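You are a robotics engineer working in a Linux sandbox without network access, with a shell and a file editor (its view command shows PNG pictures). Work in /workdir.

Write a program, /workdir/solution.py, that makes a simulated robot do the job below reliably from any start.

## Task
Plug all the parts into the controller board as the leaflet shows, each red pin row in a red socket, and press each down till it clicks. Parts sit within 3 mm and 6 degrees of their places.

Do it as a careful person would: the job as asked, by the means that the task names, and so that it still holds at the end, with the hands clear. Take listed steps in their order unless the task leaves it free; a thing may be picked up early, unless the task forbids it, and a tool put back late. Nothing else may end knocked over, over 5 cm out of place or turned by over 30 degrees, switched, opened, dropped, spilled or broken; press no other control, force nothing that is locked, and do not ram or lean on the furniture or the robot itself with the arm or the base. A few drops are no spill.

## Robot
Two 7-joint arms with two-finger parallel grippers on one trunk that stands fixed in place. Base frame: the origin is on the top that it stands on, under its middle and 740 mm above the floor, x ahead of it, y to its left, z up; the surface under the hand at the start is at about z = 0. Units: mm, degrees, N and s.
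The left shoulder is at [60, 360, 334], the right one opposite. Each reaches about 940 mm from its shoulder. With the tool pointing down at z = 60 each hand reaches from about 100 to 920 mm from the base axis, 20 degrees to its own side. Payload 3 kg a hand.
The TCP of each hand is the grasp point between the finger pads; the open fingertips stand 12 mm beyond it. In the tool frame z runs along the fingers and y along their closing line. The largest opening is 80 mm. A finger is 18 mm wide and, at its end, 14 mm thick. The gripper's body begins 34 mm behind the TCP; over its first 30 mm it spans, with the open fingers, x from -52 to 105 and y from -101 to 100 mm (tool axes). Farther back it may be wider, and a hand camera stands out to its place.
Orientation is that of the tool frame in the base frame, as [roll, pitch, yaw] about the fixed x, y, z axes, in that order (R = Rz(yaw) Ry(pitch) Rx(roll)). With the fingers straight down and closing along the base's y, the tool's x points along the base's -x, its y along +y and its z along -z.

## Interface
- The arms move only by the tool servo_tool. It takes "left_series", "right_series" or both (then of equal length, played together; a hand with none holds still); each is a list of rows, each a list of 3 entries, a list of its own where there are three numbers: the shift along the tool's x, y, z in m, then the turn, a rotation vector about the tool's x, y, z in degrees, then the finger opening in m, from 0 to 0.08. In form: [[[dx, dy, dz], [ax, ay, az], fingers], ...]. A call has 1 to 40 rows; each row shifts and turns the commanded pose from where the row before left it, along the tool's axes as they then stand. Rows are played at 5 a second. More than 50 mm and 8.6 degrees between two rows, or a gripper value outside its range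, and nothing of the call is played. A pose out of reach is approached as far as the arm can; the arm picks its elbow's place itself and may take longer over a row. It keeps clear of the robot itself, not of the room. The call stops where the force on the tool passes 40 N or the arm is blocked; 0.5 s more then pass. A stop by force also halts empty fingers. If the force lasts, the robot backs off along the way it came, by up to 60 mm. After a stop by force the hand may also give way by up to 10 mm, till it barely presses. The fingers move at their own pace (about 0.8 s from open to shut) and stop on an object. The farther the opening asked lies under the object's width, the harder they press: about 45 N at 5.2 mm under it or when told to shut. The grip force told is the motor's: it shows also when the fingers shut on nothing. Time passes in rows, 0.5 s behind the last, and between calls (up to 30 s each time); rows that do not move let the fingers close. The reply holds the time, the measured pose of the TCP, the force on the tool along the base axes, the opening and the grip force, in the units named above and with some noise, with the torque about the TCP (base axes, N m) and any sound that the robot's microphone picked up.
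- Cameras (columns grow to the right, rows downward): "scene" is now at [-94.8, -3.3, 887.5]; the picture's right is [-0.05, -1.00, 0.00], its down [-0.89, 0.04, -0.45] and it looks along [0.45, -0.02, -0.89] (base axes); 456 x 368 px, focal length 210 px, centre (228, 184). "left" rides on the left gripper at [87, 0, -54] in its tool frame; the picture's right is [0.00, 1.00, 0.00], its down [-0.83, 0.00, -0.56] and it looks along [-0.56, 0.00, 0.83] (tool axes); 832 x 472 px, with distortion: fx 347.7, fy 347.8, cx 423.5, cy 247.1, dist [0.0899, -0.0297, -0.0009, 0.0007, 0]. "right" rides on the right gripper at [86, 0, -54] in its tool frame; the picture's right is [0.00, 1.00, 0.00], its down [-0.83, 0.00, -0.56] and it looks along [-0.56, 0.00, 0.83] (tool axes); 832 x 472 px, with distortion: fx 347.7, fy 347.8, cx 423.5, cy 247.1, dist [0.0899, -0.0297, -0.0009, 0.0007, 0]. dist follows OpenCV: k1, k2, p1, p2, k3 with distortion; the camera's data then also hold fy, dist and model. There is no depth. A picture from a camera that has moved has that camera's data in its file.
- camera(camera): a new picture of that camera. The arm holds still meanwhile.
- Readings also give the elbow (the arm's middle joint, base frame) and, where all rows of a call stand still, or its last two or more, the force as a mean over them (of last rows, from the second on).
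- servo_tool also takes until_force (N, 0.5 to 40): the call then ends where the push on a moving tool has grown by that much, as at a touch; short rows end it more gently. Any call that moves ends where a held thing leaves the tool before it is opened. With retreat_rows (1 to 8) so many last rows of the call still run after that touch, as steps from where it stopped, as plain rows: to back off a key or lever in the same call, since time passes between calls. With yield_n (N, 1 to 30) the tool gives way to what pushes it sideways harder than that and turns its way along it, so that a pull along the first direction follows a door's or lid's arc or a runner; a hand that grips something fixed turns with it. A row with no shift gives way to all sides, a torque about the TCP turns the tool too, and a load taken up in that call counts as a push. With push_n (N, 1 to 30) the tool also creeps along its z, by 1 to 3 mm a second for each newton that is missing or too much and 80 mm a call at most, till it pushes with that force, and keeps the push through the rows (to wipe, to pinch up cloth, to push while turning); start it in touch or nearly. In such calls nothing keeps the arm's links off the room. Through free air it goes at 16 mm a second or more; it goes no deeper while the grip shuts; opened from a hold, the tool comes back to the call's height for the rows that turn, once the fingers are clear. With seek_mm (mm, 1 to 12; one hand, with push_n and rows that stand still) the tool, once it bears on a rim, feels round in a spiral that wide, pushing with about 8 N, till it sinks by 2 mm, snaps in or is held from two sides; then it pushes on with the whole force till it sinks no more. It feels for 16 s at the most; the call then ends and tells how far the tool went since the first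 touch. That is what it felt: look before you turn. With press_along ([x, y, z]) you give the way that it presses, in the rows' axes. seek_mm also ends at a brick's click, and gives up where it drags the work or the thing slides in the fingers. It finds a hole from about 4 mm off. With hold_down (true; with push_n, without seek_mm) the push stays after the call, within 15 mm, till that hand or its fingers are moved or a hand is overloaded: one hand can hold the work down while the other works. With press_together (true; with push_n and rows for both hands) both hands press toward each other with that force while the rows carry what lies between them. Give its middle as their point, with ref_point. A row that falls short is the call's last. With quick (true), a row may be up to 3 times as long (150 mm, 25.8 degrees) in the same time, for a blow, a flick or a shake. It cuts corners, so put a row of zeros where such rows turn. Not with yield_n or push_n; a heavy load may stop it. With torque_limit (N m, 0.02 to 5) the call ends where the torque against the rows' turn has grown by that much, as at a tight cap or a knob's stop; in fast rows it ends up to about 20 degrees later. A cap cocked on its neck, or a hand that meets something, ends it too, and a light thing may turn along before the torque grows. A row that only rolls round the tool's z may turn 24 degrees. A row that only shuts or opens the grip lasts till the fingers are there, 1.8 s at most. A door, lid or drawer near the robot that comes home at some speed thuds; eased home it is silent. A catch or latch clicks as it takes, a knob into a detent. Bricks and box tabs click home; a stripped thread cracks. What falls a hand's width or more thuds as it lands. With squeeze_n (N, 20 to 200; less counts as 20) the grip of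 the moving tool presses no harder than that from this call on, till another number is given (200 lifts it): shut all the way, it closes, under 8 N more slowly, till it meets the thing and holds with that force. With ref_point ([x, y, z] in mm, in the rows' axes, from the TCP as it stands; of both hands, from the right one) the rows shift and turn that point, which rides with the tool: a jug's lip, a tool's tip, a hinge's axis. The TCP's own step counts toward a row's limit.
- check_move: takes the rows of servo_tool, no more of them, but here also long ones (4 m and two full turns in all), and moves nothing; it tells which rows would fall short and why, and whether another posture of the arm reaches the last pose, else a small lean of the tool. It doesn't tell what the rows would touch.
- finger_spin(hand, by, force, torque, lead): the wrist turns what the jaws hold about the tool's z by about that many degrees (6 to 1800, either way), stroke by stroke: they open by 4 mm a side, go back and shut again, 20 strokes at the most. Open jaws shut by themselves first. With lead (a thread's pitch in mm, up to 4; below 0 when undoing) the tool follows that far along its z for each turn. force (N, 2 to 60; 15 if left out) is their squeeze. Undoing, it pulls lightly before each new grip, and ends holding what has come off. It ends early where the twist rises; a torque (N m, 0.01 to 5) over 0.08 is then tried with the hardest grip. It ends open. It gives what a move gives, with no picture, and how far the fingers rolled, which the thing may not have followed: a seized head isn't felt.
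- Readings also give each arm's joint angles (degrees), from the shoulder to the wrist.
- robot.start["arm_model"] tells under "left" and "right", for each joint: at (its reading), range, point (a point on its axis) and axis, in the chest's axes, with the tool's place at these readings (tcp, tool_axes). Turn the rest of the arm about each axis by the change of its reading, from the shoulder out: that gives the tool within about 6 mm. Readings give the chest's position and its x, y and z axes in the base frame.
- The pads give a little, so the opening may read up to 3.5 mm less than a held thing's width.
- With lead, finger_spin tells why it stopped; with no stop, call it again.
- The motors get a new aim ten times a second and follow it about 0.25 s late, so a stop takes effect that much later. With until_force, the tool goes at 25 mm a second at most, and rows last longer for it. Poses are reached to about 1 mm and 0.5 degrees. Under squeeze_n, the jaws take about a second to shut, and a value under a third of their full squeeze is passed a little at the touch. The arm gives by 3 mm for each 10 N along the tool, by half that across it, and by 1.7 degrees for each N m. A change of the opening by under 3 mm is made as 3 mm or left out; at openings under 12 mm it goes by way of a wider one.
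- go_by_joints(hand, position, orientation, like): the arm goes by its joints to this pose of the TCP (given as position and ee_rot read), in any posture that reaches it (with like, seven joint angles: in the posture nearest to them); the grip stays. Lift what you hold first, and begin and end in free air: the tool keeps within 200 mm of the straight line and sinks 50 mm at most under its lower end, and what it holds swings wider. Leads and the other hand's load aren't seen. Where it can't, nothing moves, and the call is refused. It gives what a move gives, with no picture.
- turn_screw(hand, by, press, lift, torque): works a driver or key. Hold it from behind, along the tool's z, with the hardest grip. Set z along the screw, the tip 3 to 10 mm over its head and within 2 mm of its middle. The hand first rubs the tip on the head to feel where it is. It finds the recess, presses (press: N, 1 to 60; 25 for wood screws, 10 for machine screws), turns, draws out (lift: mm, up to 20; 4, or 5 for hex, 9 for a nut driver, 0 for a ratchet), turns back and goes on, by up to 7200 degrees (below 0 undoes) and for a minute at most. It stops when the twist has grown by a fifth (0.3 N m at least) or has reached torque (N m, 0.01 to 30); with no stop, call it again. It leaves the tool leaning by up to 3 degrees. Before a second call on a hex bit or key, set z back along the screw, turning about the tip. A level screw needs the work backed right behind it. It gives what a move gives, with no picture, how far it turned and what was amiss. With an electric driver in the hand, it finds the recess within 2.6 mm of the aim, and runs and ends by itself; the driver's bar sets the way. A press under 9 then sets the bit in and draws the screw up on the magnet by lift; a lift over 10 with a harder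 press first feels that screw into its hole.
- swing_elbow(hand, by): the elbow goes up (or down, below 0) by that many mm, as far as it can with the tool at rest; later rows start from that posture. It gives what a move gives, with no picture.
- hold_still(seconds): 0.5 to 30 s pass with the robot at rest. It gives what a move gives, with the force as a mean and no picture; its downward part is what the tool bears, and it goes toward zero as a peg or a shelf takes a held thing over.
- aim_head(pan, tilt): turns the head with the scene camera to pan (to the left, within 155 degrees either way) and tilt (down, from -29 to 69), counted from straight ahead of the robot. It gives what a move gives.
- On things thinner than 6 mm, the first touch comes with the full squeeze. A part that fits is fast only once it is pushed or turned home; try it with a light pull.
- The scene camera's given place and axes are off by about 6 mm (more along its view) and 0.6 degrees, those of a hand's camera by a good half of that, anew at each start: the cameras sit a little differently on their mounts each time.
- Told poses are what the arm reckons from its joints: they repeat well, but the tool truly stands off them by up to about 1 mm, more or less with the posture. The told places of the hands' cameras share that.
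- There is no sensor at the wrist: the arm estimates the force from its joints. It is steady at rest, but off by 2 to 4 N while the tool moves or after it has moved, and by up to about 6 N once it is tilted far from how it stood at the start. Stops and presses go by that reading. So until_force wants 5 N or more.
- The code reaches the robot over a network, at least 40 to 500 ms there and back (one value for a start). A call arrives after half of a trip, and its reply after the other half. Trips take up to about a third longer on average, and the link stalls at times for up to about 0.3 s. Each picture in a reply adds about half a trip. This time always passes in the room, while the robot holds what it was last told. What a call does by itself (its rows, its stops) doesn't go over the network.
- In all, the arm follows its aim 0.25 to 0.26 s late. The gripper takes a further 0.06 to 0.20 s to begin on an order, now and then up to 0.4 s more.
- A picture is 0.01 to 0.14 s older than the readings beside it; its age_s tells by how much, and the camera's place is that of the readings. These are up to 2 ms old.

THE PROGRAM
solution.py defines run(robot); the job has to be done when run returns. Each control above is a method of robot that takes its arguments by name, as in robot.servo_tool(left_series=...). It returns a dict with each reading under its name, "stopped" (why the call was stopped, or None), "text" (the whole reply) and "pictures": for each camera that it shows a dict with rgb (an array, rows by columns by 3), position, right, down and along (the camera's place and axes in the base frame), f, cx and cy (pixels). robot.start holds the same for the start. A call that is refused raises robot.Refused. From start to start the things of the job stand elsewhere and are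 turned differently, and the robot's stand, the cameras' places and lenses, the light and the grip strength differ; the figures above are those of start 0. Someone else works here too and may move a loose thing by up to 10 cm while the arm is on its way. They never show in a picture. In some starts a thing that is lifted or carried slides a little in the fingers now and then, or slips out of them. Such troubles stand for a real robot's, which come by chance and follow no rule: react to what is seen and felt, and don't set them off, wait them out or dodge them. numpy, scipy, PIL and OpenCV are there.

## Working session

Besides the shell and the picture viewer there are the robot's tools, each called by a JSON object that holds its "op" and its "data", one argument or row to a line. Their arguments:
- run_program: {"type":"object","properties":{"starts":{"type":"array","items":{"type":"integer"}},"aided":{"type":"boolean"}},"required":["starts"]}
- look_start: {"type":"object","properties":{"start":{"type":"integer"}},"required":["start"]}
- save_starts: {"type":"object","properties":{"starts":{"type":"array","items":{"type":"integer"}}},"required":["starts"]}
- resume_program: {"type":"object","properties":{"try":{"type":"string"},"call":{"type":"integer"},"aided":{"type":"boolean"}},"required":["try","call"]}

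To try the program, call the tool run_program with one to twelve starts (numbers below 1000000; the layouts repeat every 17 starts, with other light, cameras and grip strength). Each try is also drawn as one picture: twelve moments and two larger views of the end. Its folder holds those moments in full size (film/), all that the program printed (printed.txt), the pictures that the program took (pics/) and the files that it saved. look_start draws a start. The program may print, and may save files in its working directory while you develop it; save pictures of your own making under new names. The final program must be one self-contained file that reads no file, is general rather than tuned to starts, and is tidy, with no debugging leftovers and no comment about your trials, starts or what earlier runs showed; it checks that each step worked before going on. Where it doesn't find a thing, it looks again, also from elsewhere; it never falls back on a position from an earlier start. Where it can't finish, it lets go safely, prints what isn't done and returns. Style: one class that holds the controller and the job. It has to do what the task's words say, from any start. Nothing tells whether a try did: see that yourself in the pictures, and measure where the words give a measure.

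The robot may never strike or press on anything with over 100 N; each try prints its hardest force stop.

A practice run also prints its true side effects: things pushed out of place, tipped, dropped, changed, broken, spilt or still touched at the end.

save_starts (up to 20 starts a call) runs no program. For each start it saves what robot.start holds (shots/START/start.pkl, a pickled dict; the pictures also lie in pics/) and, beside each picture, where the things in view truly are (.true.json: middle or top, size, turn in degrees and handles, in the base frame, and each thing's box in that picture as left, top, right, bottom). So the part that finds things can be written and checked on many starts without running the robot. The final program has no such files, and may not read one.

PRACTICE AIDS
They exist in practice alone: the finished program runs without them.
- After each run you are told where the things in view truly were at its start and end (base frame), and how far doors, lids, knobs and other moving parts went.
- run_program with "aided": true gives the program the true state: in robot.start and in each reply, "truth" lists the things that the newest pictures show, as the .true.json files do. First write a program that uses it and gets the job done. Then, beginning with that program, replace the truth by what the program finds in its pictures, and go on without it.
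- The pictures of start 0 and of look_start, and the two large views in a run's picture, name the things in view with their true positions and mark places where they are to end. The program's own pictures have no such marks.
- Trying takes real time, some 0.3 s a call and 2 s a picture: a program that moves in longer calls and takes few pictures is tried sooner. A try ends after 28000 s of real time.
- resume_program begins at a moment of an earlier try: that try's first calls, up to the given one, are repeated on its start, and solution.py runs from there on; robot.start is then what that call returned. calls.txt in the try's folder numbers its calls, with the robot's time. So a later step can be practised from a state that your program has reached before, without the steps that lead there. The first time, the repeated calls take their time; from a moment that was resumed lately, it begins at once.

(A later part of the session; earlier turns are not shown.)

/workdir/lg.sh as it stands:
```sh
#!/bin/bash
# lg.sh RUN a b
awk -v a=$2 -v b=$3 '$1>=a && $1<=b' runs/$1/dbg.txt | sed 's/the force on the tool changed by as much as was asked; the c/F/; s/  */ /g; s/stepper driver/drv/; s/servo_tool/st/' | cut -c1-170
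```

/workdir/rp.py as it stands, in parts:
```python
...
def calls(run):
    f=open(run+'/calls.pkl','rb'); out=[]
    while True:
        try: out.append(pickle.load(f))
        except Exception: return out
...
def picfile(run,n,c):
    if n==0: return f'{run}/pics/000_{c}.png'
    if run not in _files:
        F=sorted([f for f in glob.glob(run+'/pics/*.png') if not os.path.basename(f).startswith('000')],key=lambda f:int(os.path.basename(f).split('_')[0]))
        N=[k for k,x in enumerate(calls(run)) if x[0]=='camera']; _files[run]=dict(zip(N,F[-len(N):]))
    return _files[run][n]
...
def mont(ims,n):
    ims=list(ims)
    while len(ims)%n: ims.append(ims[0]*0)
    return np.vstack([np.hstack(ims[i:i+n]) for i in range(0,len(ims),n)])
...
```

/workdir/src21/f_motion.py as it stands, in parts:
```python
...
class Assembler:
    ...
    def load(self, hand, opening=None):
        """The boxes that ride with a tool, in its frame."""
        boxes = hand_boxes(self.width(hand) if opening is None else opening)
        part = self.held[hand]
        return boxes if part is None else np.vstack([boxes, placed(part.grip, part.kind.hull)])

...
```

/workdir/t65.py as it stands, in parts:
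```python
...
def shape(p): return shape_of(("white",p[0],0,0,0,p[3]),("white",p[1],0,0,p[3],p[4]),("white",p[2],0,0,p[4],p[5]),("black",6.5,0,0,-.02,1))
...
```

```bash
cd /workdir && cat vz.py vp.py | head -50; cat src/b_geom.py | sed -n 95,260p
```

```text
# zoomed crops round the TCP: vz.py RUN n...
from rp import *
run='runs/'+sys.argv[1]; C=calls(run); ims=[]
for n in map(int,sys.argv[2:]):
    while C[n][0]!='camera': n+=1
    im=cv2.imread(picfile(run,n,C[n][1]['camera']))[::-1,::-1].copy(); im=((im/255.)**.7*255).astype(np.uint8)
    im=cv2.resize(im[20:230,303:513],None,fx=2,fy=2,interpolation=cv2.INTER_CUBIC); cv2.putText(im,str(n),(5,20),0,.7,(0,255,255),2); ims.append(im)
cv2.imwrite('/tmp/a.png',mont(ims,min(3,len(ims))))
from rp import *
run='runs/'+sys.argv[1]; C=calls(run); ims=[]
for n in map(int,sys.argv[2:]):
    while C[n][0]!='camera': n+=1
    im=cv2.imread(picfile(run,n,C[n][1]['camera']))[::-1,::-1].copy(); im=((im/255.)**.75*255).astype(np.uint8); cv2.putText(im,str(n),(5,20),0,.7,(0,255,255),2); ims.append(im[:,66:-66])
cv2.imwrite('/tmp/a.png',mont(ims,min(2,len(ims))))


def corners(boxes):
    signs = grid((-1, 1), (-1, 1), (-1, 1))
    return boxes[..., 3:4, :] + (signs * boxes[..., 4:, :]) @ boxes[..., :3, :]


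def point_gaps(points, boxes):
    """Signed distance from points (..., p, 3) to boxes (..., n, 5, 3): (..., p, n)."""
    offset = points[..., None, :, :] - boxes[..., 3:4, :]
    d = np.abs(offset @ np.swapaxes(boxes[..., :3, :], -1, -2)) - boxes[..., 4:, :]
    return np.swapaxes(np.linalg.norm(np.maximum(d, 0), axis=-1) + np.minimum(d.max(-1), 0), -1, -2)


def box_gaps(A, B, far=30.0):
    """For each box of A (..., m, 5, 3) its gap to the nearest of B (..., n, 5, 3), up to `far`."""
    near = point_gaps(A[..., 3, :], B) - np.linalg.norm(A[..., 4, :], axis=-1)[..., None] < far
    out = np.full(near.shape, far)
    a = np.broadcast_to(A[..., :, None, :, :], near.shape + (5, 3))[near]
    b = np.broadcast_to(B[..., None, :, :, :], near.shape + (5, 3))[near]
    R = a[:, :3] @ np.swapaxes(b[:, :3], 1, 2)
    t, ha, hb, S = np.einsum("nij,nj->ni", a[:, :3], b[:, 3] - a[:, 3]), a[:, 4], b[:, 4], np.abs(R)
    gap = np.maximum((np.abs(t) - ha - np.einsum("nij,nj->ni", S, hb)).max(1),
                     (np.abs(np.einsum("nij,ni->nj", R, t)) - hb - np.einsum("nij,ni->nj", S, ha)).max(1))
    close = gap < far
    R, t, ha, hb, S = R[close], t[close, :, None], ha[close, :, None], hb[close, None], S[close]
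    i, j = [1, 2, 0], [2, 0, 1]
    edge = (np.abs(t[:, j] * R[:, i] - t[:, i] * R[:, j]) - ha[:, i] * S[:, j] - ha[:, j] * S[:, i]
            - hb[:, :, i] * S[:, :, j] - hb[:, :, j] * S[:, :, i])
    edge = np.where(S < 0.999, edge / np.sqrt(np.maximum(1 - R * R, 1e-6)), -np.inf)
    gap[close] = np.maximum(gap[close], edge.max((1, 2), initial=-np.inf))
    out[near] = np.minimum(gap, far)
    return out.min(-1, initial=far)


def first_hit(origins, rays, boxes):
    """How far along each ray (..., 3) the first box lies, in lengths of the ray, and which it is."""
    o = np.einsum("nij,...nj->...ni", boxes[:, :3], origins[..., None, :] - boxes[:, 3])
    d = np.einsum("nij,...j->...ni", boxes[:, :3], rays) + 1e-9
    t1, t2 = (-boxes[:, 4] - o) / d, (boxes[:, 4] - o) / d
    enter, leave = np.minimum(t1, t2).max(-1), np.maximum(t1, t2).min(-1)
    t = np.where((enter < leave) & (leave > 0), enter, np.inf)
    return t.min(-1), t.argmin(-1)


# ---------------------------------------------------------------------------------------------
# The arms and hands
# ---------------------------------------------------------------------------------------------
DOWN = np.diag([-1.0, 1.0, -1.0])
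LOOKING_DOWN = np.array([[0, 1.0, 0], [1, 0, 0], [0, 0, -1]])
TIP = 12.0
PALM = np.array([box((0, 0, -52), (42, 208, 36)), box((0, 0, -90), (52, 208, 42)),
                 box((-40, 0, -60), (24, 32, 36)), box((90, 0, -63), (28, 26, 26), turn("y", -34)),
                 box((52, 0, -81), (62, 10, 12), turn("y", -22)), box((0, 55, -133), (50, 76, 40))])
FINGER = np.array([box((0, 7, 3.3), (18, 14, 17.4)), box((0, 16, -13), (20, 8, 22), turn("x", 28)),
                   box((0, 19, -28), (22, 15, 13))])
PAD_COVERS = np.array([box((0, 17.5, -14), (21, 14, 20), turn("x", 28)), box((0, 0, 2), (17, 5, 13))])


def hand_boxes(opening):
    """The two pads, the four finger shanks and the hand's body, in the tool frame."""
    side = shift(y=np.asarray(opening, float) / 2)
    one, other = placed(side, FINGER), placed(pose(turn("z", 180)) @ side, FINGER)
    palm = np.broadcast_to(PALM, one.shape[:-3] + PALM.shape)
    return np.concatenate([one[..., :1, :, :], other[..., :1, :, :], one[..., 1:, :, :],
                           other[..., 1:, :, :], palm], -3)


def read_arm(start, hand):
    """Link lengths and joint senses of an arm whose joints turn about z, y, z, y, z, y, z."""
    model = start["arm_model"][hand]
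    p, axis, tool_z = np.array(model["point"]), np.array(model["axis"]), np.array(model["tool_axes"][2])
    along = np.array([axis[0, 2], 1, axis[2] @ (p[2] - p[1]), 1, axis[4] @ (p[4] - p[3]), 1, axis[6] @ tool_z])
    reach = np.array(model["tcp"]) - p[4]
    return Record(shoulder=p[0] + start["chest position"], sense=np.sign(along), range=np.array(model["range"]),
                  upper=np.linalg.norm(p[2] - p[1]), offset=np.linalg.norm(p[3] - p[2]),
                  fore=abs(axis[4] @ (p[4] - p[3])), wrist=np.linalg.norm(np.cross(reach, tool_z)),
                  tool=reach @ tool_z)


def stand_boxes(arms, radius, toe):
    """The head's mast, and the arms' columns of that radius on feet that reach `toe` ahead of them."""
    boxes = [box((12, 0, 60), (120, 120, 120)), box((-10, 0, 450), (60, 60, 900), turn("y", -6))]
    for x, y, z in [arm.shoulder for arm in arms.values()]:
        boxes.append(box((x + (toe - 157) / 2, y, 25), (toe + 157, 190, 50)))
        boxes += [box((x, y, z / 2), (2 * radius, 0.35 * radius, z), turn("z", a)) for a in range(0, 180, 20)]
    return np.array(boxes)


def arm_shape(arm, q):
    """For joint angles (n, 7): the tool's poses and the middles of the balls of ARM_RADII."""
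    R, frames = np.eye(3), []
    for axis, a in zip("zyzyzyz", (q * arm.sense).T):
        R = R @ turn(axis, a)
        frames.append(R)
    elbow = arm.shoulder + frames[2] @ [arm.offset, 0, arm.upper]
    wrist = elbow + frames[3] @ [-arm.offset, 0, arm.fore]
    neck = wrist + frames[5] @ [-arm.wrist, 0, 0]
    balls = ([arm.shoulder + frames[0] @ [0, y, 0] for y in (-65, 65)]
             + [arm.shoulder + frames[2] @ [0, 0, z] for z in (130, 220)]
             + [elbow + frames[3] @ [0, y, 0] for y in (-50, 50)]
             + [wrist + frames[4] @ p for p in ([0, 0, -270], [0, 0, -190], [0, 55, -100], [0, -55, -100],
                                                [0, 75, 0], [0, -75, 0], [0, 0, 0])]
             + [neck + R @ [0, 0, z] for z in (-20, 30, 70)])
    return pose(R, neck + R[..., 2] * arm.tool), np.stack(balls, -2)


ARM_RADII = np.array([65, 65, 65, 65, 62, 62, 62, 60, 45, 45, 55, 55, 60, 52, 50, 50.0])


def solve_arm(arm, tools, steps=72):
    """All postures that reach the tool poses (n, 4, 4): joint angles and the index of the pose."""
    swing = np.arange(steps)[:, None] * 2 * np.pi / steps
    x, y, z7, at = (np.repeat(tools[:, None, :3, k], steps, 1) for k in range(4))
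    out = np.cos(swing) * x + np.sin(swing) * y
    reach = at - arm.tool * z7 - arm.wrist * out - arm.shoulder
    bend = np.radians(np.arange(arm.range[3, 1], 30, -1.0))
    ahead = arm.fore + arm.upper * np.cos(bend) + arm.offset * np.sin(bend)
    aside = arm.offset * (np.cos(bend) - 1) - arm.upper * np.sin(bend)
    spans, span = np.hypot(ahead, aside), np.linalg.norm(reach, axis=-1)
    bend, ahead, aside = (np.interp(span, spans, v)[..., None] for v in (bend, ahead, aside))
    m, n = (reach * out).sum(-1, keepdims=True), (reach * z7).sum(-1, keepdims=True)
    ok = (ahead < np.hypot(m, n))[..., 0] & (span > spans[0]) & (span < spans[-1])
    index = np.nonzero(ok)[0]
    y, z7, out, reach, bend, ahead, aside, m, n = (v[ok] for v in (y, z7, out, reach, bend, ahead, aside, m, n))
    left, found = np.array([0, 1.0, 0]), []
    for side in (1, -1):
        lean = np.arctan2(n, m) + side * np.arccos(ahead / np.hypot(m, n))
        z5 = np.cos(lean) * out + np.sin(lean) * z7
        x5 = (reach - ahead * z5) / aside
        z3 = np.cos(bend) * z5 - np.sin(bend) * x5
        for flip in (1, -1):
            axes = [left, UP, flip * unit(np.cross(UP, z3)), z3, np.cross(z5, x5), z5, np.cross(out, z7), z7, y]
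            found.append(np.stack([angle_about(axes[k + 1], axes[k], axes[k + 2]) for k in range(7)], -1))
    middle = arm.range.mean(1)
    q = (np.vstack(found) * arm.sense - middle + 180) % 360 - 180 + middle
    ok = ((q > arm.range[:, 0] + 3) & (q < arm.range[:, 1] - 3)).all(1)
    return q[ok], np.tile(index, 4)[ok]


def follow(arm, q, tool):
    """The posture in which the arm ends when its tool is led in a straight line to a pose."""
    start = arm_shape(arm, q[None])[0][0]
    way = untwist(inverse(start) @ tool)
    steps = int(max(np.linalg.norm(way[:3]) / 15, np.linalg.norm(way[3:]) / 0.08)) + 1
    scale, path = np.array([1, 1, 1, 300, 300, 300]), []
    for share in np.minimum(np.arange(1, steps + 3) / steps, 1):
        T = arm_shape(arm, q + np.vstack([np.zeros(7), 0.1 * np.eye(7)]))[0]
        errors = untwist(inverse(T[0]) @ np.concatenate([T[1:], (start @ twist(way * share))[None]])) * scale
        J = errors[:7].T / 0.1
        q = q + J.T @ np.linalg.solve(J @ J.T + 0.01 * np.eye(6), errors[7])
        q = np.clip(q, arm.range[:, 0] + 1, arm.range[:, 1] - 1)
        path.append(q)
    miss = apart(arm_shape(arm, q[None])[0][0], tool)
    return np.array(path) if miss[0] < 1 and miss[1] < 0.5 else None


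def awkwardness(arm, q):
    """What a posture costs, in seconds of travel that are worth spending to avoid it."""
    room = np.minimum(q - arm.range[:, 0], arm.range[:, 1] - q)
    margin = np.array([25, 25, 25, 14, 25, 22, 20])
    return (6 * (np.maximum(0, 1 - room / margin) ** 2).sum(-1) + (q[..., 2] / 55) ** 2
            + (q[..., 0] / 85) ** 4 + (q[..., 4] / 130) ** 2 + (np.maximum(0, 55 - q[..., 3]) / 15) ** 2
            + np.maximum(0, 8 - q[..., 5]) / 5)
```

```bash
cd /workdir && cat > vs.py <<'E'
# zoomed crops round a world point: vs.py RUN:n:x,y,z ...
from rp import *
import json
ims=[]
for a in sys.argv[1:]:
    run,n,p=a.split(':'); run='runs/'+run; n=int(n); p=np.array([float(v) for v in p.split(',')]); C=calls(run)
    while C[n][0]!='camera': n+=1
    f=picfile(run,n,C[n][1]['camera']); j=json.load(open(f[:-4]+'.json')); im=cv2.imread(f)
    d=p-np.array(j['position']); u=423+348*d@j['right']/(d@j['along']); v=247+348*d@j['down']/(d@j['along'])
    im=cv2.getRectSubPix(im,(130,130),(float(u),float(v)))[::-1,::-1].copy(); im=((im/255.)**.7*255).astype(np.uint8)
    im=cv2.resize(im,None,fx=3,fy=3,interpolation=cv2.INTER_CUBIC); cv2.putText(im,run[-2:]+':'+str(n),(5,20),0,.7,(0,255,255),2); ims.append(im)
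cv2.imwrite('/tmp/a.png',mont(ims,min(4,len(ims))))
E
./lg.sh 021_start72 515 632 | grep -E "inspect|SETB|choose_grip|reach" | cut -c1-150; echo; ./lg.sh 021_start74 626 780 | grep -E "inspect|SETB|choose_grip|reach|fingers"| cut -c1-150; echo; ./lg.sh 021_start75 587 680 | grep -E "inspect|SETB|choose_grip|reach"| cut -c1-150
```

```text
 519 1063.2 plug_in SETBACK dev drop
 519 1063.2 fit SETBACK dev drop
 534 1090.5 inspect blue fuse <[342.1, 87.3, 32.0] z[0.0, -0.99, -0.16] y89> lead0 True (2)
 534 1090.5 choose_grip blue fuse left [y18/31 a94 tip[1, 0, -3] sk0 c2.5] (33)
 542 1134.2 reach None dz 0.0
 549 1151.7 lift SETBACK it sticks fast
 549 1151.7 pick_up SETBACK it sticks fast
 549 1151.7 fit SETBACK it sticks fast
 555 1158.5 inspect blue fuse <[340.0, 72.9, 26.3] z[0.02, 1.0, 0.05] y-93> lead0 True (2)
 555 1158.5 choose_grip blue fuse [blue fuse 50 5] -> None (38.7)
 555 1158.5 fit SETBACK the fingers have no room round it
 608 1307.4 inspect blue fuse <[340.5, 74.4, 29.2] z[0.01, 1.0, 0.05] y-90> lead0 True (2)
 608 1307.4 choose_grip blue fuse right [y18/32 a89 tip[0, 0, 11] sk5 c1.6] (30)
 615 1350.3 reach None FAIL [ 0.4 -0.4 -29. ]
 617 1354.1 grasp SETBACK the fingers do not get hold of it
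 617 1354.1 pick_up SETBACK the fingers do not get hold of it
 617 1354.1 fit SETBACK the fingers do not get hold of it
 624 1364.4 inspect blue fuse <[340.3, 74.3, 29.3] z[0.01, 1.0, 0.05] y-101> lead0 True (2)
 624 1364.4 choose_grip blue fuse [blue fuse 50 5] -> None (25.2)
 624 1364.4 fit SETBACK the fingers have no room round it
 630 1397.7 inspect blue fuse <[340.4, 73.1, 26.5] z[0.02, 1.0, 0.05] y-89> lead0 True (2)
 630 1397.7 choose_grip blue fuse [blue fuse 50 5] -> None (19.5)
 630 1397.7 fit SETBACK the fingers have no room round it

 630 1210.2 plug_in SETBACK dev drop
 630 1210.2 fit SETBACK dev drop
 645 1235.1 inspect blue fuse <[297.5, -49.3, 25.9] z[0.04, 1.0, 0.06] y-92> lead0 True (2)
 645 1235.1 choose_grip blue fuse right [y18/32 a86 tip[-4, 0, -1] sk7 c1.4] (41)
 652 1274.9 reach None FAIL [ -0.1 -0.1 -10.7]
 654 1278.5 grasp SETBACK the fingers do not get hold of it
 654 1278.5 pick_up SETBACK the fingers do not get hold of it
 654 1278.5 fit SETBACK the fingers do not get hold of it
 660 1284.7 inspect blue fuse <[297.5, -49.6, 25.9] z[0.04, 1.0, 0.05] y-91> lead0 True (2)
 660 1284.7 choose_grip blue fuse left [y18/33 a87 tip[-4, 0, -1] sk8 c1.4] (39)
 668 1328.7 reach None FAIL [-0.4 -0.9 -9.8]
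 670 1332.1 grasp SETBACK the fingers do not get hold of it
 670 1332.1 pick_up SETBACK the fingers do not get hold of it
 670 1332.1 fit SETBACK the fingers do not get hold of it
 723 1444.6 inspect blue fuse <[297.4, -49.5, 25.9] z[0.03, 1.0, 0.06] y-91> lead0 True (2)
 723 1444.6 choose_grip blue fuse right [y18/34 a86 tip[-4, 0, -1] sk8 c1.3] (32)
 730 1485.1 reach None FAIL [ -0.5 0.2 -10.8]
 732 1488.7 grasp SETBACK the fingers do not get hold of it
 732 1488.7 pick_up SETBACK the fingers do not get hold of it
 732 1488.7 fit SETBACK the fingers do not get hold of it
 739 1496.9 inspect blue fuse <[297.5, -49.8, 25.9] z[0.03, 1.0, 0.06] y-91> lead0 True (2)
 739 1496.9 choose_grip blue fuse right [y18/34 a88 tip[-3, 0, 0] sk7 c1.3] (31)
 747 1538.0 reach None dz 0.0
 754 1553.5 lift SETBACK it sticks fast
 754 1553.5 pick_up SETBACK it sticks fast
 754 1553.5 fit SETBACK it sticks fast
 761 1561.1 inspect blue fuse <[298.1, -49.9, 25.9] z[0.15, 0.99, 0.06] y-100> lead0 True (2)
 761 1561.1 choose_grip blue fuse left [y18/30 a86 tip[-4, 0, 0] sk2 c0.9] (33)
 769 1605.0 reach None FAIL [ 0.4 1.3 -10.7]
 771 1608.6 grasp SETBACK the fingers do not get hold of it
 771 1608.6 pick_up SETBACK the fingers do not get hold of it
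 771 1608.6 fit SETBACK the fingers do not get hold of it
 778 1617.9 inspect blue fuse <[298.1, -50.0, 25.9] z[0.15, 0.99, 0.05] y-94> lead0 True (2)
 778 1617.9 choose_grip blue fuse right [y18/32 a89 tip[-4, 0, 0] sk1 c0.9] (4)

 591 1001.6 plug_in SETBACK dev drop
 591 1001.6 fit SETBACK dev drop
 606 1021.5 inspect red fuse <[334.5, -27.2, 26.0] z[-0.03, 1.0, 0.05] y-92> lead0 True (2)
 606 1021.5 choose_grip red fuse [red fuse 22 5] -> None (42.3)
 606 1021.5 fit SETBACK the fingers have no room round it
 612 1056.6 inspect red fuse <[334.4, -26.9, 26.0] z[-0.03, 1.0, 0.05] y-91> lead0 True (2)
 612 1056.6 choose_grip red fuse [red fuse 22 5] -> None (41.1)
 612 1056.6 fit SETBACK the fingers have no room round it
 666 1196.2 inspect red fuse <[334.4, -27.2, 26.2] z[-0.04, 1.0, 0.05] y-93> lead0 True (2)
 666 1196.2 choose_grip red fuse [red fuse 22 5] -> None (35.2)
 666 1196.2 fit SETBACK the fingers have no room round it
 672 1231.5 inspect red fuse <[334.1, -27.2, 26.2] z[-0.05, 1.0, 0.06] y-93> lead0 True (2)
 672 1231.5 choose_grip red fuse [red fuse 22 5] -> None (35.8)
 672 1231.5 fit SETBACK the fingers have no room round it
 679 1267.2 inspect red fuse <[334.2, -27.2, 26.2] z[-0.05, 1.0, 0.06] y-93> lead0 True (2)
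 679 1267.2 choose_grip red fuse [red fuse 22 5] -> None (30.5)
 679 1267.2 fit SETBACK the fingers have no room round it
```

```bash
cd /workdir && export OMP_NUM_THREADS=1 && python3 vs.py 021_start71:790:336,-120,26 021_start71:792:336,-120,26 021_start72:551:340,73,26 021_start72:553:340,73,26 021_start74:641:297,-49,26 021_start74:643:297,-49,26 021_start75:602:334,-27,26 021_start75:604:334,-27,26 && grep -n "STEPS\b" -A8 src/c_colours.py | head -5; sed -n '/^def kind_of/,$p' src/c_colours.py | head -5; grep -n "FUSE\|fuse" src/*.py | head
```

```text
176:STEPS = [*[(DRIVER, x, 44) for x in (-80, -45, -10, 25)], (CARD, -14, 5), (PROCESSOR, -68, 5), (DISPLAY, -50, -39),
177-         (RELAY, 76, 44), (BLUE_FUSE, 50, 5), (RED_FUSE, 22, 5), (SHORT_PLUG, 84, 5), (SHORT_PLUG, 84, -42),
178-         (LONG_PLUG, 48, -42), (KNOB, 10, -42)]
179-BOARD = shape_of(
180-    ("ply", (220, 148), 0, 0, MAT, 16.2), ("pcb", (204, 132), 0, 0, PCB - 1.6, PCB),
src/c_colours.py:131:def fuse_kind(colour):
src/c_colours.py:132:    return part_kind(colour + " fuse", 2, [((4.4, 18.4), 0, 0, 0, 10.2), ((5.5, 19), 0, 0, 10.2, 12.4)],
src/c_colours.py:168:RED_FUSE, BLUE_FUSE = fuse_kind("red"), fuse_kind("blue")
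src/c_colours.py:173:KINDS = (DISPLAY, RELAY, CARD, PROCESSOR, LONG_PLUG, SHORT_PLUG, DRIVER, KNOB, RED_FUSE, BLUE_FUSE)
src/c_colours.py:177:         (RELAY, 76, 44), (BLUE_FUSE, 50, 5), (RED_FUSE, 22, 5), (SHORT_PLUG, 84, 5), (SHORT_PLUG, 84, -42),
src/f_motion.py:81:        except self.robot.Refused:
```

View /tmp/a.png

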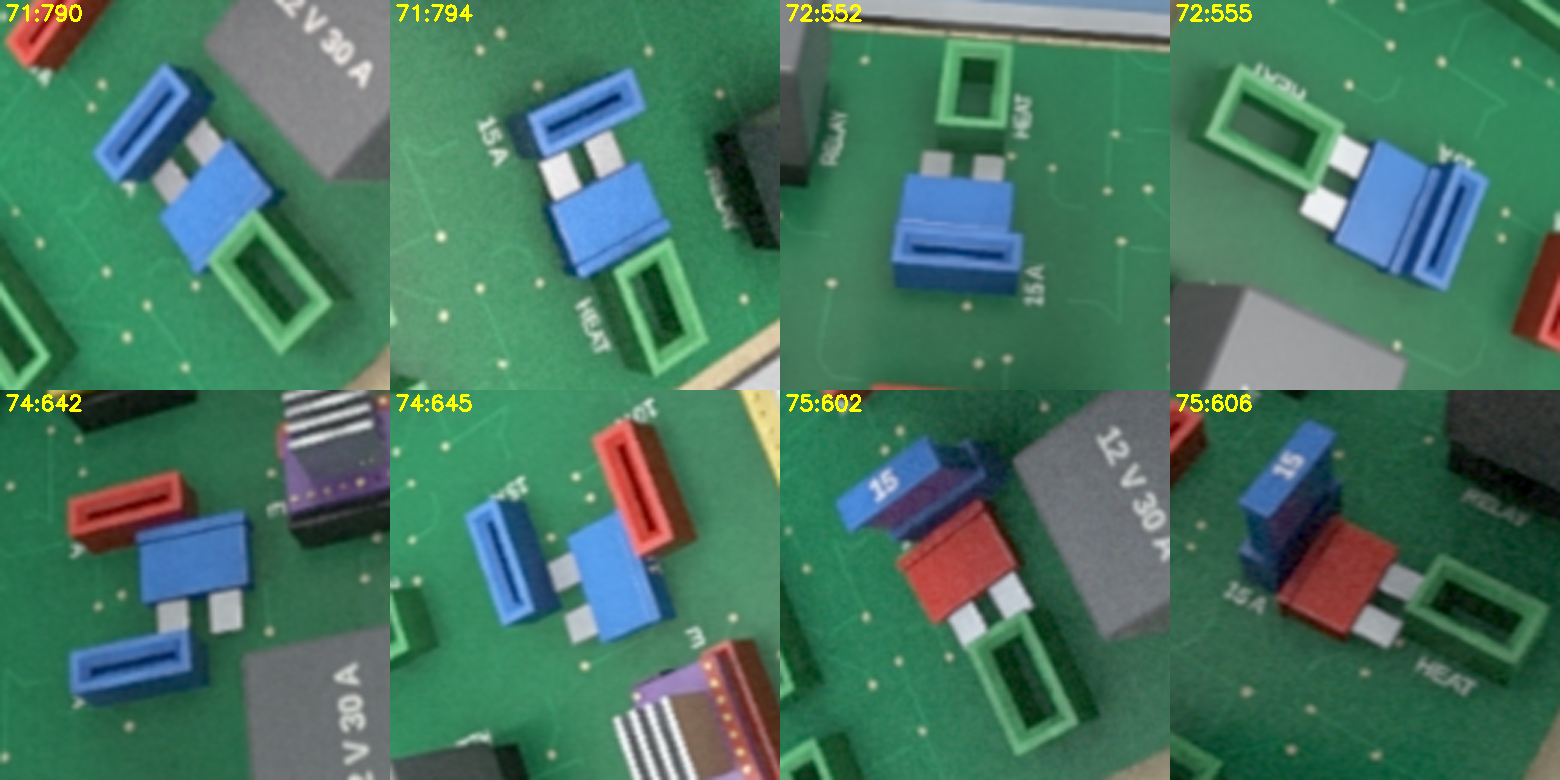

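```bash
cd /workdir && ./lg.sh 021_start72 815 890 | cut -c1-150 | head -30; echo; ./lg.sh 021_start75 735 900 | cut -c1-150 | grep -v " measure\| board \[" | head -50; ls runs/021_start72
```

```text
 819 1797.3 measure 1 d [-0.1, -0.1, 0.0] 1.1 deg e21.0 sh0.64 m1.1 sp0.4 seen1.13 lead0
 820 1801.1 DROPTEST short terminal plug [ 332. -190. 91.]
 824 1806.4 fit SETBACK dev drop
 834 1824.8 take_stock [view view] -> None (7.7)
 834 1824.8 forget short terminal plug [331.9, -189.9, 120.4] -> None (8.0)
 834 1824.8 FIT 11 short terminal plug
 841 1843.7 inspect blue fuse <[340.4, 72.8, 26.0] z[0.02, 1.0, 0.06] y-91> lead0 True (2)
 841 1843.7 choose_grip blue fuse None -> None (3.8)
 849 1859.8 find_kit [view view] -> True (2.5)
 859 1877.3 calibrate left -> [view view view] (4.7)
 878 1909.6 calibrate right -> [view view view] (4.7)
 887 1923.3 get_bearings -> [view view view view view view] (17.9)
 887 1923.3 take_stock [view view view view view view] -> None (52.6)
 887 1923.3 start_afresh -> None (70.5)

 740 1393.2 DROPTEST short terminal plug [363. -41. 112.]
 744 1397.5 plug_in SETBACK dev drop
 744 1397.5 fit SETBACK dev drop
 752 1405.8 take_stock [view view] -> None (12.6)
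 752 1405.8 forget short terminal plug [363.5, -40.4, 142.5] -> None (12.8)
 752 1405.8 FIT 10 short terminal plug
 758 1424.5 inspect red fuse <[334.4, -27.3, 26.5] z[-0.05, 1.0, 0.05] y-88> lead0 True (2)
 758 1424.5 choose_grip red fuse None -> None (3.4)
 770 1440.9 take_stock [view view] -> None (10.9)
 770 1440.9 forget short terminal plug [347.4, -39.4, 36.5] -> None (11.0)
 770 1440.9 inspect short terminal plug <[347.4, -39.7, 39.7] z[-0.0, 0.1, -0.99] y86> lead0 False (13)
 782 1465.7 take_stock [view view] -> None (7.8)
 782 1465.7 forget short terminal plug [354.2, -274.9, 7.1] -> None (8.0)
 782 1465.7 inspect short terminal plug <[351.2, -276.2, 7.1] z[0.92, 0.4, 0.0] y-70> lead0 False (10)
 789 1480.9 inspect short terminal plug <[346.2, -358.1, 6.9] z[0.51, 0.86, 0.0] y-31> lead0 True (2)
 789 1480.9 choose_grip short terminal plug right [x15/28 a101 tip[0, 1, -3] sk0 c1.1] (9)
 796 1501.0 reach None dz 0.0
 797 1502.0 grasp right w 14.4 29.2 F [-3.1, 0.6, -0.7] short [0.4, 0.2, -0.2]
 802 1507.3 choose_meeting right [x15/25 a1 tip[0, 0, 10] sk0 c0.9] (3)
 812 1526.6 reach dz 0.0
 813 1527.6 grasp left w 14.2 29.0 F [-2.1, 0.1, -2.0] short [-0.4, 0.1, 0.3]
 819 1533.0 hand_over right [short terminal plug 84 5] -> left (7.1)
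 826 1547.9 ! st F 
 833 1554.5 press 15 from [-0.1, 0.2, 6.1] to [0.4, 0.5, 3.3] F [0.8, -2.5, 1.5]
 836 1557.5 ! st None heard: snap
 837 1558.3 press 35 click from [0.4, 0.5, 3.3] to [0.6, 0.6, -0.8] F [-2.3, -0.1, 3.3]
 837 1558.3 push_in True click from [-0.2, 1.0, 45.6] to [0.6, 0.6, -0.8] F [-2.3, -0.1, 3.3]
 841 1562.4 stands short terminal plug [view] -> 0.14 (0.3)
 841 1562.4 FIT 11 short terminal plug
 848 1570.8 inspect red fuse <[334.0, -27.5, 26.1] z[-0.05, 1.0, 0.06] y-88> lead0 True (2)
 848 1570.8 choose_grip red fuse None -> None (4.4)
 857 1590.4 find_kit [view view] -> True (3.3)
 867 1607.8 calibrate left -> [view view view] (5.6)
 886 1634.3 calibrate right -> [view view view] (5.9)
 895 1647.2 get_bearings -> [view view view view view view] (21.7)
 895 1647.2 take_stock [view view view view view view] -> None (56.7)
 895 1647.2 start_afresh -> None (78.4)
calls.pkl
calls.txt
dbg.txt
film
film.png
pics
printed.txt
snaps.pkl
solution.py
```

```bash
cd /workdir && ./lg.sh 021_start74 778 822 | cut -c1-170; echo; ./lg.sh 021_start76 640 700 | cut -c1-170
```

```text
 778 1617.9 inspect blue fuse <[298.1, -50.0, 25.9] z[0.15, 0.99, 0.05] y-94> lead0 True (2)
 778 1617.9 choose_grip blue fuse right [y18/32 a89 tip[-4, 0, 0] sk1 c0.9] (4)
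 783 1627.7 measure 1 d [0.2, -0.2, 0.1] 0.7 deg e27.5 sh0.69 m2.3 sp0.0 seen0.94 lead0
 786 1633.3 ! st F 
 786 1633.3 reach None dz 0.0
 787 1634.7 grasp right w 17.3 27.7 F [1.1, 3.6, 1.7] short [0.7, 0.2, 2.2]
 790 1637.3 track 3 [0.1, 2.9, 0.1]
 795 1653.8 ! st F 
 797 1657.4 put_down right -> None (0.8)
 803 1664.7 inspect red fuse <[383.6, -154.8, 12.3] z[0.94, 0.33, 0.06] y-160> lead0 True (2)
 803 1664.7 choose_grip red fuse right [y18/31 a85 tip[-3, 0, 16] sk0 c1.7] (23)
 807 1693.5 measure 1 d [-0.1, -0.4, 0.1] 0.3 deg e17.2 sh0.69 m2.8 sp0.1 seen1.13 lead0
 810 1699.2 ! st the force on the tool passed its limit at 40 N (the readings 
 811 1700.1 reach 0.16 dz 0.5
 812 1701.3 grasp right w 18.4 28.0 F [0.9, 0.8, 1.0] short [-0.3, -0.6, -0.2]
 817 1707.1 measure 1 d [0.1, 0.3, 0.0] 1.1 deg e20.8 sh0.62 m2.3 sp0.0 seen1.29 lead0
 817 1707.1 choose_meeting right [x4/15 a168 tip[0, 5, 3] sk0 c0.7] (11)

 642 1120.7 ! st None heard: snap
 643 1121.5 press 35 click from [-0.2, 0.3, 3.8] to [0.7, 0.7, -0.2] F [-0.1, 4.1, 1.8]
 643 1121.5 push_in True click from [-1.8, -0.4, 45.1] to [0.7, 0.7, -0.2] F [-0.1, 4.1, 1.8]
 647 1126.1 measure 1 d [0.2, 0.2, 0.1] 0.5 deg e7.8 sh0.36 m0.4 sp0.0 seen0.96 lead0
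 647 1126.1 stands blue fuse [view] -> 0.16 (0.4)
 647 1126.1 FIT 9 red fuse
 655 1138.1 inspect red fuse <[450.2, -153.5, 12.8] z[-0.02, 1.0, 0.05] y-92> lead0 True (3)
 655 1138.1 choose_grip red fuse right [z19/31 a90 tip[-2, 7, 3] sk5 c3.0] (26)
 659 1170.7 measure 1 d [-0.8, 0.1, 0.0] 0.7 deg e23.3 sh0.66 m2.7 sp0.1 seen0.96 lead0
 663 1177.1 reach 0.13 dz 0.0
 664 1178.2 grasp right w 17.9 22.4 F [1.0, 0.1, 0.2] short [-0.7, 0.3, 0.7]
 667 1183.2 fit SETBACK it has to be laid down where the fingers have more room
 671 1192.0 ! st F 
 673 1195.5 put_down right -> None (1.0)
 673 1195.5 FIT 9 red fuse
 679 1201.4 inspect red fuse <[386.9, -213.6, 21.7] z[0.03, 1.0, 0.05] y-91> lead0 True (2)
 679 1201.4 choose_grip red fuse right [y18/33 a87 tip[-1, 0, -4] sk0 c2.1] (22)
 683 1230.6 measure 1 d [0.2, 0.9, -0.0] 0.7 deg e52.6 sh0.73 m0.1 sp0.0 seen1.00 lead0
 686 1236.5 ! st the force on the tool passed its limit at 40 N (the readings 
 687 1237.4 reach 0.85 dz -0.3
 688 1238.7 grasp right w 17.5 22.3 F [1.5, 1.4, -0.3] short [-0.2, 0.1, 0.7]
 693 1244.5 measure 1 d [0.1, 0.1, 0.3] 1.4 deg e14.6 sh0.47 m1.6 sp0.0 seen1.04 lead0
 693 1244.5 choose_meeting right [y18/29 a5 tip[-1, 0, 8] sk0 c1.5] (4)
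 700 1257.7 measure 2 d [0.0, 0.0, -0.2] 0.5 deg e13.2 sh0.39 m2.4 sp0.3 seen0.98 lead0
 700 1257.7 measure 1 d [0.1, 0.0, -0.0] 0.0 deg e14.2 sh0.43 m2.2 sp0.0 seen0.93 lead0
```

```bash
cd /workdir && python3 t24.py 021_start74 807 812 | cut -c1-330; python3 t24.py 021_start76 683 688 | cut -c1-330; cat src/f_motion.py | sed -n 1,130p
```

```text
807 cam right
808 1695.0 se r 1 [-0.4, 0.3, -0.2]  [401.5, -149.4, 72.6] [-180, 2, 19] F [-0.8, 1.4, 1.0] w 31.6  
809 1697.7 se r 10 [0.0, 0.0, 46.1] {'until_force': 9} [399.3, -149.9, 26.5] [180, 2, 19] F [0.1, 0.7, 1.3] w 31.6  
810 1699.2 se r 4 [0.1, -0.0, 5.7] {'until_force': 6} [399.8, -150.1, 22.8] [180, 2, 19] F [1.1, 1.1, 0.9] w 31.6 stopped in row 4 (right hand): the force on the tool passed  
811 1700.1 se r 1 [-0.3, -0.6, -0.3]  [399.8, -150.1, 22.9] [180, 2, 19] F [0.9, 1.0, 0.8] w 31.6  
812 1701.3 se r 1 [0, 0, 0]  [399.8, -150.1, 22.9] [180, 2, 19] F [0.9, 0.8, 1.0] w 18.4  
683 cam right
684 1232.0 se r 1 [-1.3, 0.1, -0.2]  [386.8, -215.6, 82.7] [-180, -1, -91] F [0.8, 0.8, -1.0] w 33.8  
685 1234.7 se r 10 [-0.0, 0.0, 46.2] {'until_force': 9} [387.1, -216.3, 37.1] [-180, -1, -91] F [1.1, 0.1, -0.7] w 33.8  
686 1236.5 se r 5 [-0.0, 0.0, 6.3] {'until_force': 6} [386.9, -216.1, 31.5] [-180, -1, -91] F [-0.4, 0.0, 0.3] w 33.8 stopped in row 5 (right hand): the force on the tool passed  
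687 1237.4 se r 1 [0.0, -0.1, -0.8]  [386.8, -216.1, 32.7] [-180, -1, -91] F [1.0, 0.3, -0.1] w 33.8  
688 1238.7 se r 1 [0, 0, 0]  [387.1, -216.3, 33.0] [-180, -1, -91] F [1.5, 1.4, -0.3] w 17.5  
HANDS = ("left", "right")
OTHER = {"left": "right", "right": "left"}
SIDE = {"left": 1, "right": -1}


class Assembler:
    """Drives the two arms and plugs the kit's parts into the controller board."""

    def __init__(self, robot):
        self.robot = robot
        self.reading = robot.start
        self.arms = {hand: read_arm(robot.start, hand) for hand in HANDS}
        self.stand, self.barred = stand_boxes(self.arms, 70, 18), stand_boxes(self.arms, 102, 40)
        self.aim = {hand: self.tool(hand) for hand in HANDS}
        self.asked = {hand: robot.start[hand + "_width"] for hand in HANDS}
        self.held = dict.fromkeys(HANDS)
        self.lens = {hand: read_lens(robot.start["pictures"][hand]) for hand in HANDS}
        self.mount = {hand: inverse(self.tool(hand)) @ told_pose(robot.start["pictures"][hand]) for hand in HANDS}
        self.board = self.mat = self.leaflet = None
        self.clutter = np.zeros((0, 5, 3))
        self.parts, self.empty = [], []
        self.clicks = 0
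        self.random = np.random.default_rng(0)

    # ----- readings and plain moves -----

    def tool(self, hand):
        rot = Rotation.from_euler("xyz", self.reading[hand + "_ee_rot"], degrees=True).as_matrix()
        return pose(rot, self.reading[hand + "_position"])

    def joints(self, hand):
        return np.array(self.reading[hand + "_joint angles"], float)

    def width(self, hand):
        return self.reading[hand + "_width"]

    def force(self, hand):
        return np.array(self.reading[hand + "_force"], float)

    def listen(self, reply):
        self.clicks += bool(re.search(r"heard:.*(snap|click)", reply["text"]))
        return reply

    def moved(self, hand, reply, goal):
        """Take in the reply to a move; tells whether the tool got to the goal, give or take its load."""
        self.reading = self.listen(reply)
        slack = 5 + 0.4 * np.linalg.norm(self.force(hand))
        arrived = not reply["stopped"] and apart(self.tool(hand), goal)[0] < slack
        self.aim[hand] = goal if arrived else self.tool(hand)
        need("left the tool" not in (reply["stopped"] or ""), "it slips out of the fingers")
        return arrived

    def glide(self, hand, *stations, pace=25.0, rest=0, **options):
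        """Lead the tool in straight lines through the poses; tells whether it got there."""
        rows, here, fingers = [], self.aim[hand], float(np.clip(self.asked[hand], 0, 80)) / 1000
        for there in stations:
            way, spin = there[:3, 3] - here[:3, 3], untwist(inverse(here) @ there)[3:]
            count = int(max(np.linalg.norm(way) / pace, np.degrees(np.linalg.norm(spin)) / 7)) + 1
            for _ in range(count):
                step = here[:3, :3].T @ way / count
                here = here @ twist(np.r_[step, spin / count])
                rows.append(([(step / 1000).tolist(), np.degrees(spin / count).tolist(), fingers], here))
        rows += [([[0, 0, 0], [0, 0, 0], fingers], here)] * rest
        for first in range(0, len(rows), 40):
            series, poses = zip(*rows[first:first + 40])
            if not self.moved(hand, self.robot.servo_tool(**{hand + "_series": list(series)}, **options), poses[-1]):
                return False
        return True

    def fingers(self, hand, opening):
        self.asked[hand] = opening
        self.glide(hand, rest=1)

    def swing(self, hand, q):
        """Move by the joints to a posture; where the robot declines, in shorter moves."""
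        goal = arm_shape(self.arms[hand], q[None])[0][0]
        try:
            reply = self.robot.go_by_joints(
                hand=hand, position=goal[:3, 3].tolist(), like=q.tolist(),
                orientation=Rotation.from_matrix(goal[:3, :3]).as_euler("xyz", degrees=True).tolist())
        except self.robot.Refused:
            if np.abs(q - self.joints(hand)).max() < 20:
                return self.glide(hand, goal, pace=15)
            way = np.linspace(self.joints(hand), q, 4)[1:]
            return all(self.swing(hand, p) and np.abs(p - self.joints(hand))[3:].max() < 12 for p in way)
        return self.moved(hand, reply, goal)

    # ----- room to move -----

    def load(self, hand, opening=None):
        """The boxes that ride with a tool, in its frame."""
        boxes = hand_boxes(self.width(hand) if opening is None else opening)
        part = self.held[hand]
        return boxes if part is None else np.vstack([boxes, placed(part.grip, part.kind.hull)])

    def spacing(self, hand, q, load, other):
        """The gap (mm) that each of the postures q (n, 7) leaves to the other arm in its posture `other`."""
        tools, balls = arm_shape(self.arms[hand], q)
        other_tool, other_balls = arm_shape(self.arms[OTHER[hand]], other[None])
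        boxes, other_boxes = placed(tools, load), placed(other_tool, self.load(OTHER[hand]))
        spans = np.linalg.norm(balls[:, :, None] - other_balls[:, None], axis=-1) - ARM_RADII
        gaps = [spans, point_gaps(balls, other_boxes), point_gaps(other_balls, boxes)]
        links = np.min([(gap.min(-1) - ARM_RADII).min(-1) for gap in gaps], 0)
        return np.minimum(links - 12, box_gaps(boxes, other_boxes, 50).min(-1))

    def room(self, hand, q, load, scenery, other=None):
        """The least gap that each of the postures leaves; the other arm is at rest unless told otherwise."""
        tools, balls = arm_shape(self.arms[hand], q)
        boxes = placed(tools, load)
        own = [0, 1, 2, 3, 6, 7]
        gaps = [box_gaps(boxes, np.vstack([scenery, self.barred])),
                (point_gaps(balls[:, 2:], scenery).min(-1) - ARM_RADII[2:]) / 2,
                point_gaps(balls[:, 8:], self.stand).min(-1) - ARM_RADII[8:],
                point_gaps(balls[:, own], boxes).min(-1) - ARM_RADII[own]]
        other = self.rest_posture(OTHER[hand]) if other is None else other
        return np.min([gap.min(-1) for gap in gaps] + [self.spacing(hand, q, load, other)], 0)

    def postures(self, hand, tools, load, scenery, gap, other=None):
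        """The best posture for each tool pose, and its cost (infinite where there is none)."""
        arm = self.arms[hand]
        q, index = solve_arm(arm, tools)
        cost = awkwardness(arm, q) + np.abs(q - self.joints(hand)).max(-1) / 45
        best, least = np.zeros((len(tools), 7)), np.full(len(tools), np.inf)
        for _ in range(4):
            order = np.lexsort((cost, index))
            tried = order[np.unique(index[order], return_index=True)[1]]
            tried = tried[np.isfinite(cost[tried])]
            if not len(tried):
                break
            free = self.room(hand, q[tried], load, scenery, other) >= gap
```

```bash
cd /workdir && export OMP_NUM_THREADS=1 && python3 vp.py 021_start72 828 833 && cp /tmp/a.png /tmp/b.png && python3 vs.py 021_start75:748:347,-39,36 021_start75:751:347,-39,36 021_start75:760:347,-39,36 021_start75:763:347,-39,36 && python3 -c "
import cv2,numpy as np
a=cv2.imread('/tmp/a.png');b=cv2.imread('/tmp/b.png');w=max(a.shape[1],b.shape[1])
p=lambda x:np.pad(x,((0,0),(0,w-x.shape[1]),(0,0)))
cv2.imwrite('/tmp/a.png',np.vstack([p(b),p(a)]))"
```

```text
(no output)
```

View /tmp/a.png

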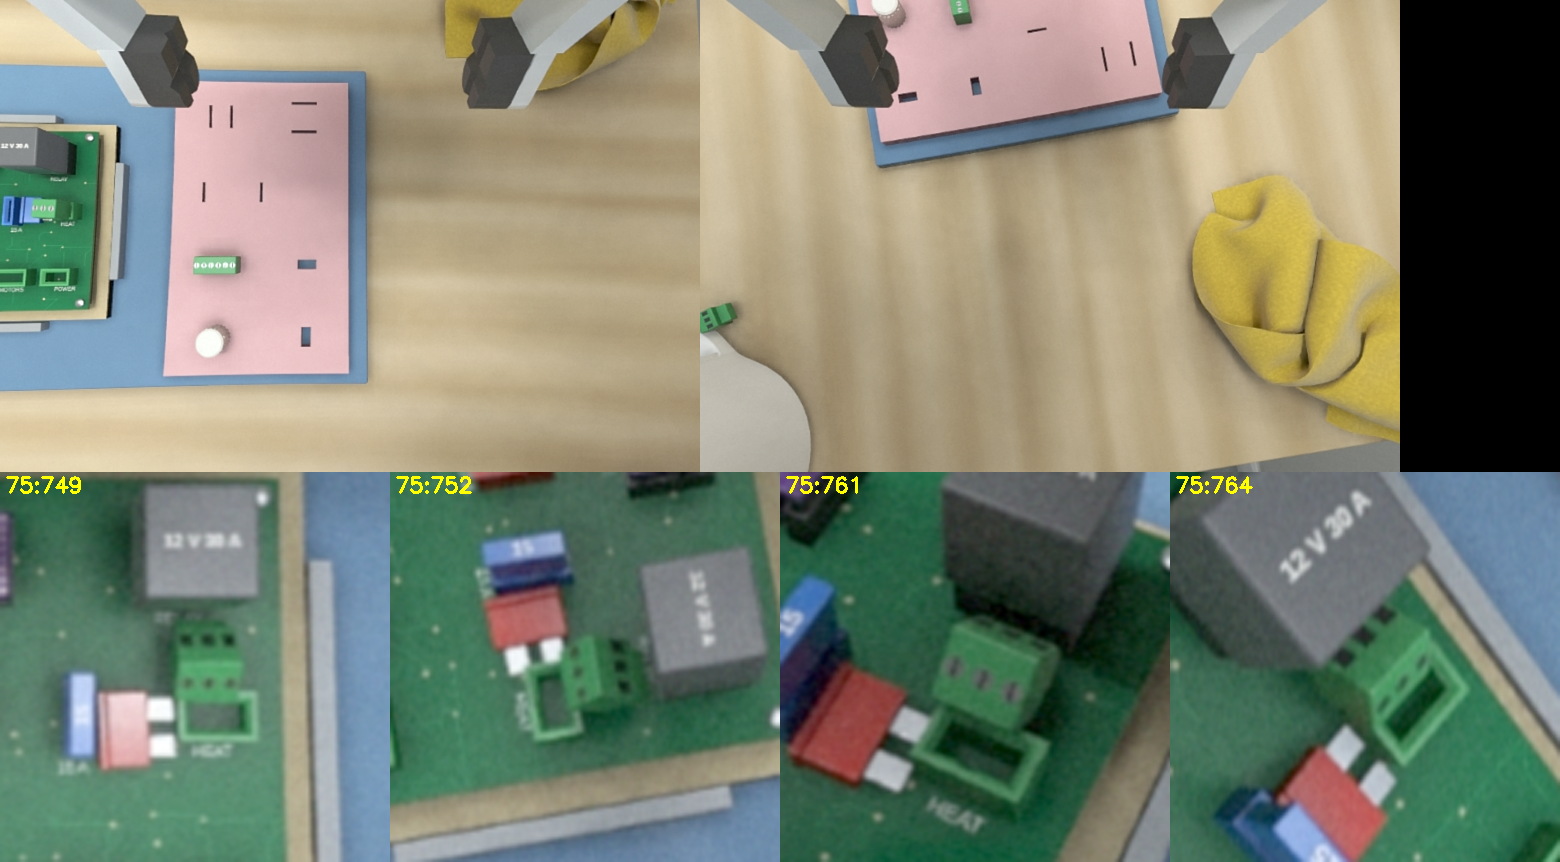

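```bash
cd /workdir && for d in runs/01[5-9]_start* runs/02[01]_start*; do [ -f $d/dbg.txt ] && awk -v d=${d##*/} '/ FIT /{f=$4" "$5} /left the tool/{printf "%s t=%s %s | ", d, $2, f}' $d/dbg.txt; done; echo; grep -h "left the tool" runs/021_start7[013]/dbg.txt | cut -c1-200
```

```text
017_start42 t=646.7 5 processor | 017_start49 t=1402.2 8 blue | 017_start49 t=2003.8 11 short | 017_start51 t=749.4 4 card | 017_start52 t=539.2 4 card | 018_start54 t=1066.2 4 card | 018_start54 t=1418.7 6 display | 018_start55 t=1418.0 6 display | 018_start55 t=1566.1 6 display | 018_start57 t=157.5 0 stepper | 018_start58 t=132.3 0 stepper | 018_start58 t=564.1 3 stepper | 018_start58 t=1726.9 4 card | 018_start58 t=1956.5 5 processor | 018_start59 t=857.7 4 card | 020_start62 t=143.1 0 stepper | 020_start62 t=951.6 7 relay | 020_start63 t=468.9 3 stepper | 020_start65 t=497.6 4 card | 020_start65 t=540.6 4 card | 020_start65 t=1225.6 8 blue | 020_start65 t=1635.1 11 short | 020_start65 t=1966.8 13 knob | 020_start67 t=1292.9 9 red | 021_start70 t=1070.3 7 relay | 021_start71 t=541.8 4 card | 021_start73 t=565.6 4 card | 021_start73 t=715.7 5 processor | 021_start74 t=2232.7 12 long | 
 566 1070.3   ! go_by_joints the held thing left the tool; the commanded pose is now the  heard: thud
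 328  541.8   ! go_by_joints the held thing left the tool; the commanded pose is now the  
 311  565.6   ! servo_tool the held thing left the tool; the commanded pose is now the  
 400  715.7   ! servo_tool the held thing left the tool; the commanded pose is now the  
```

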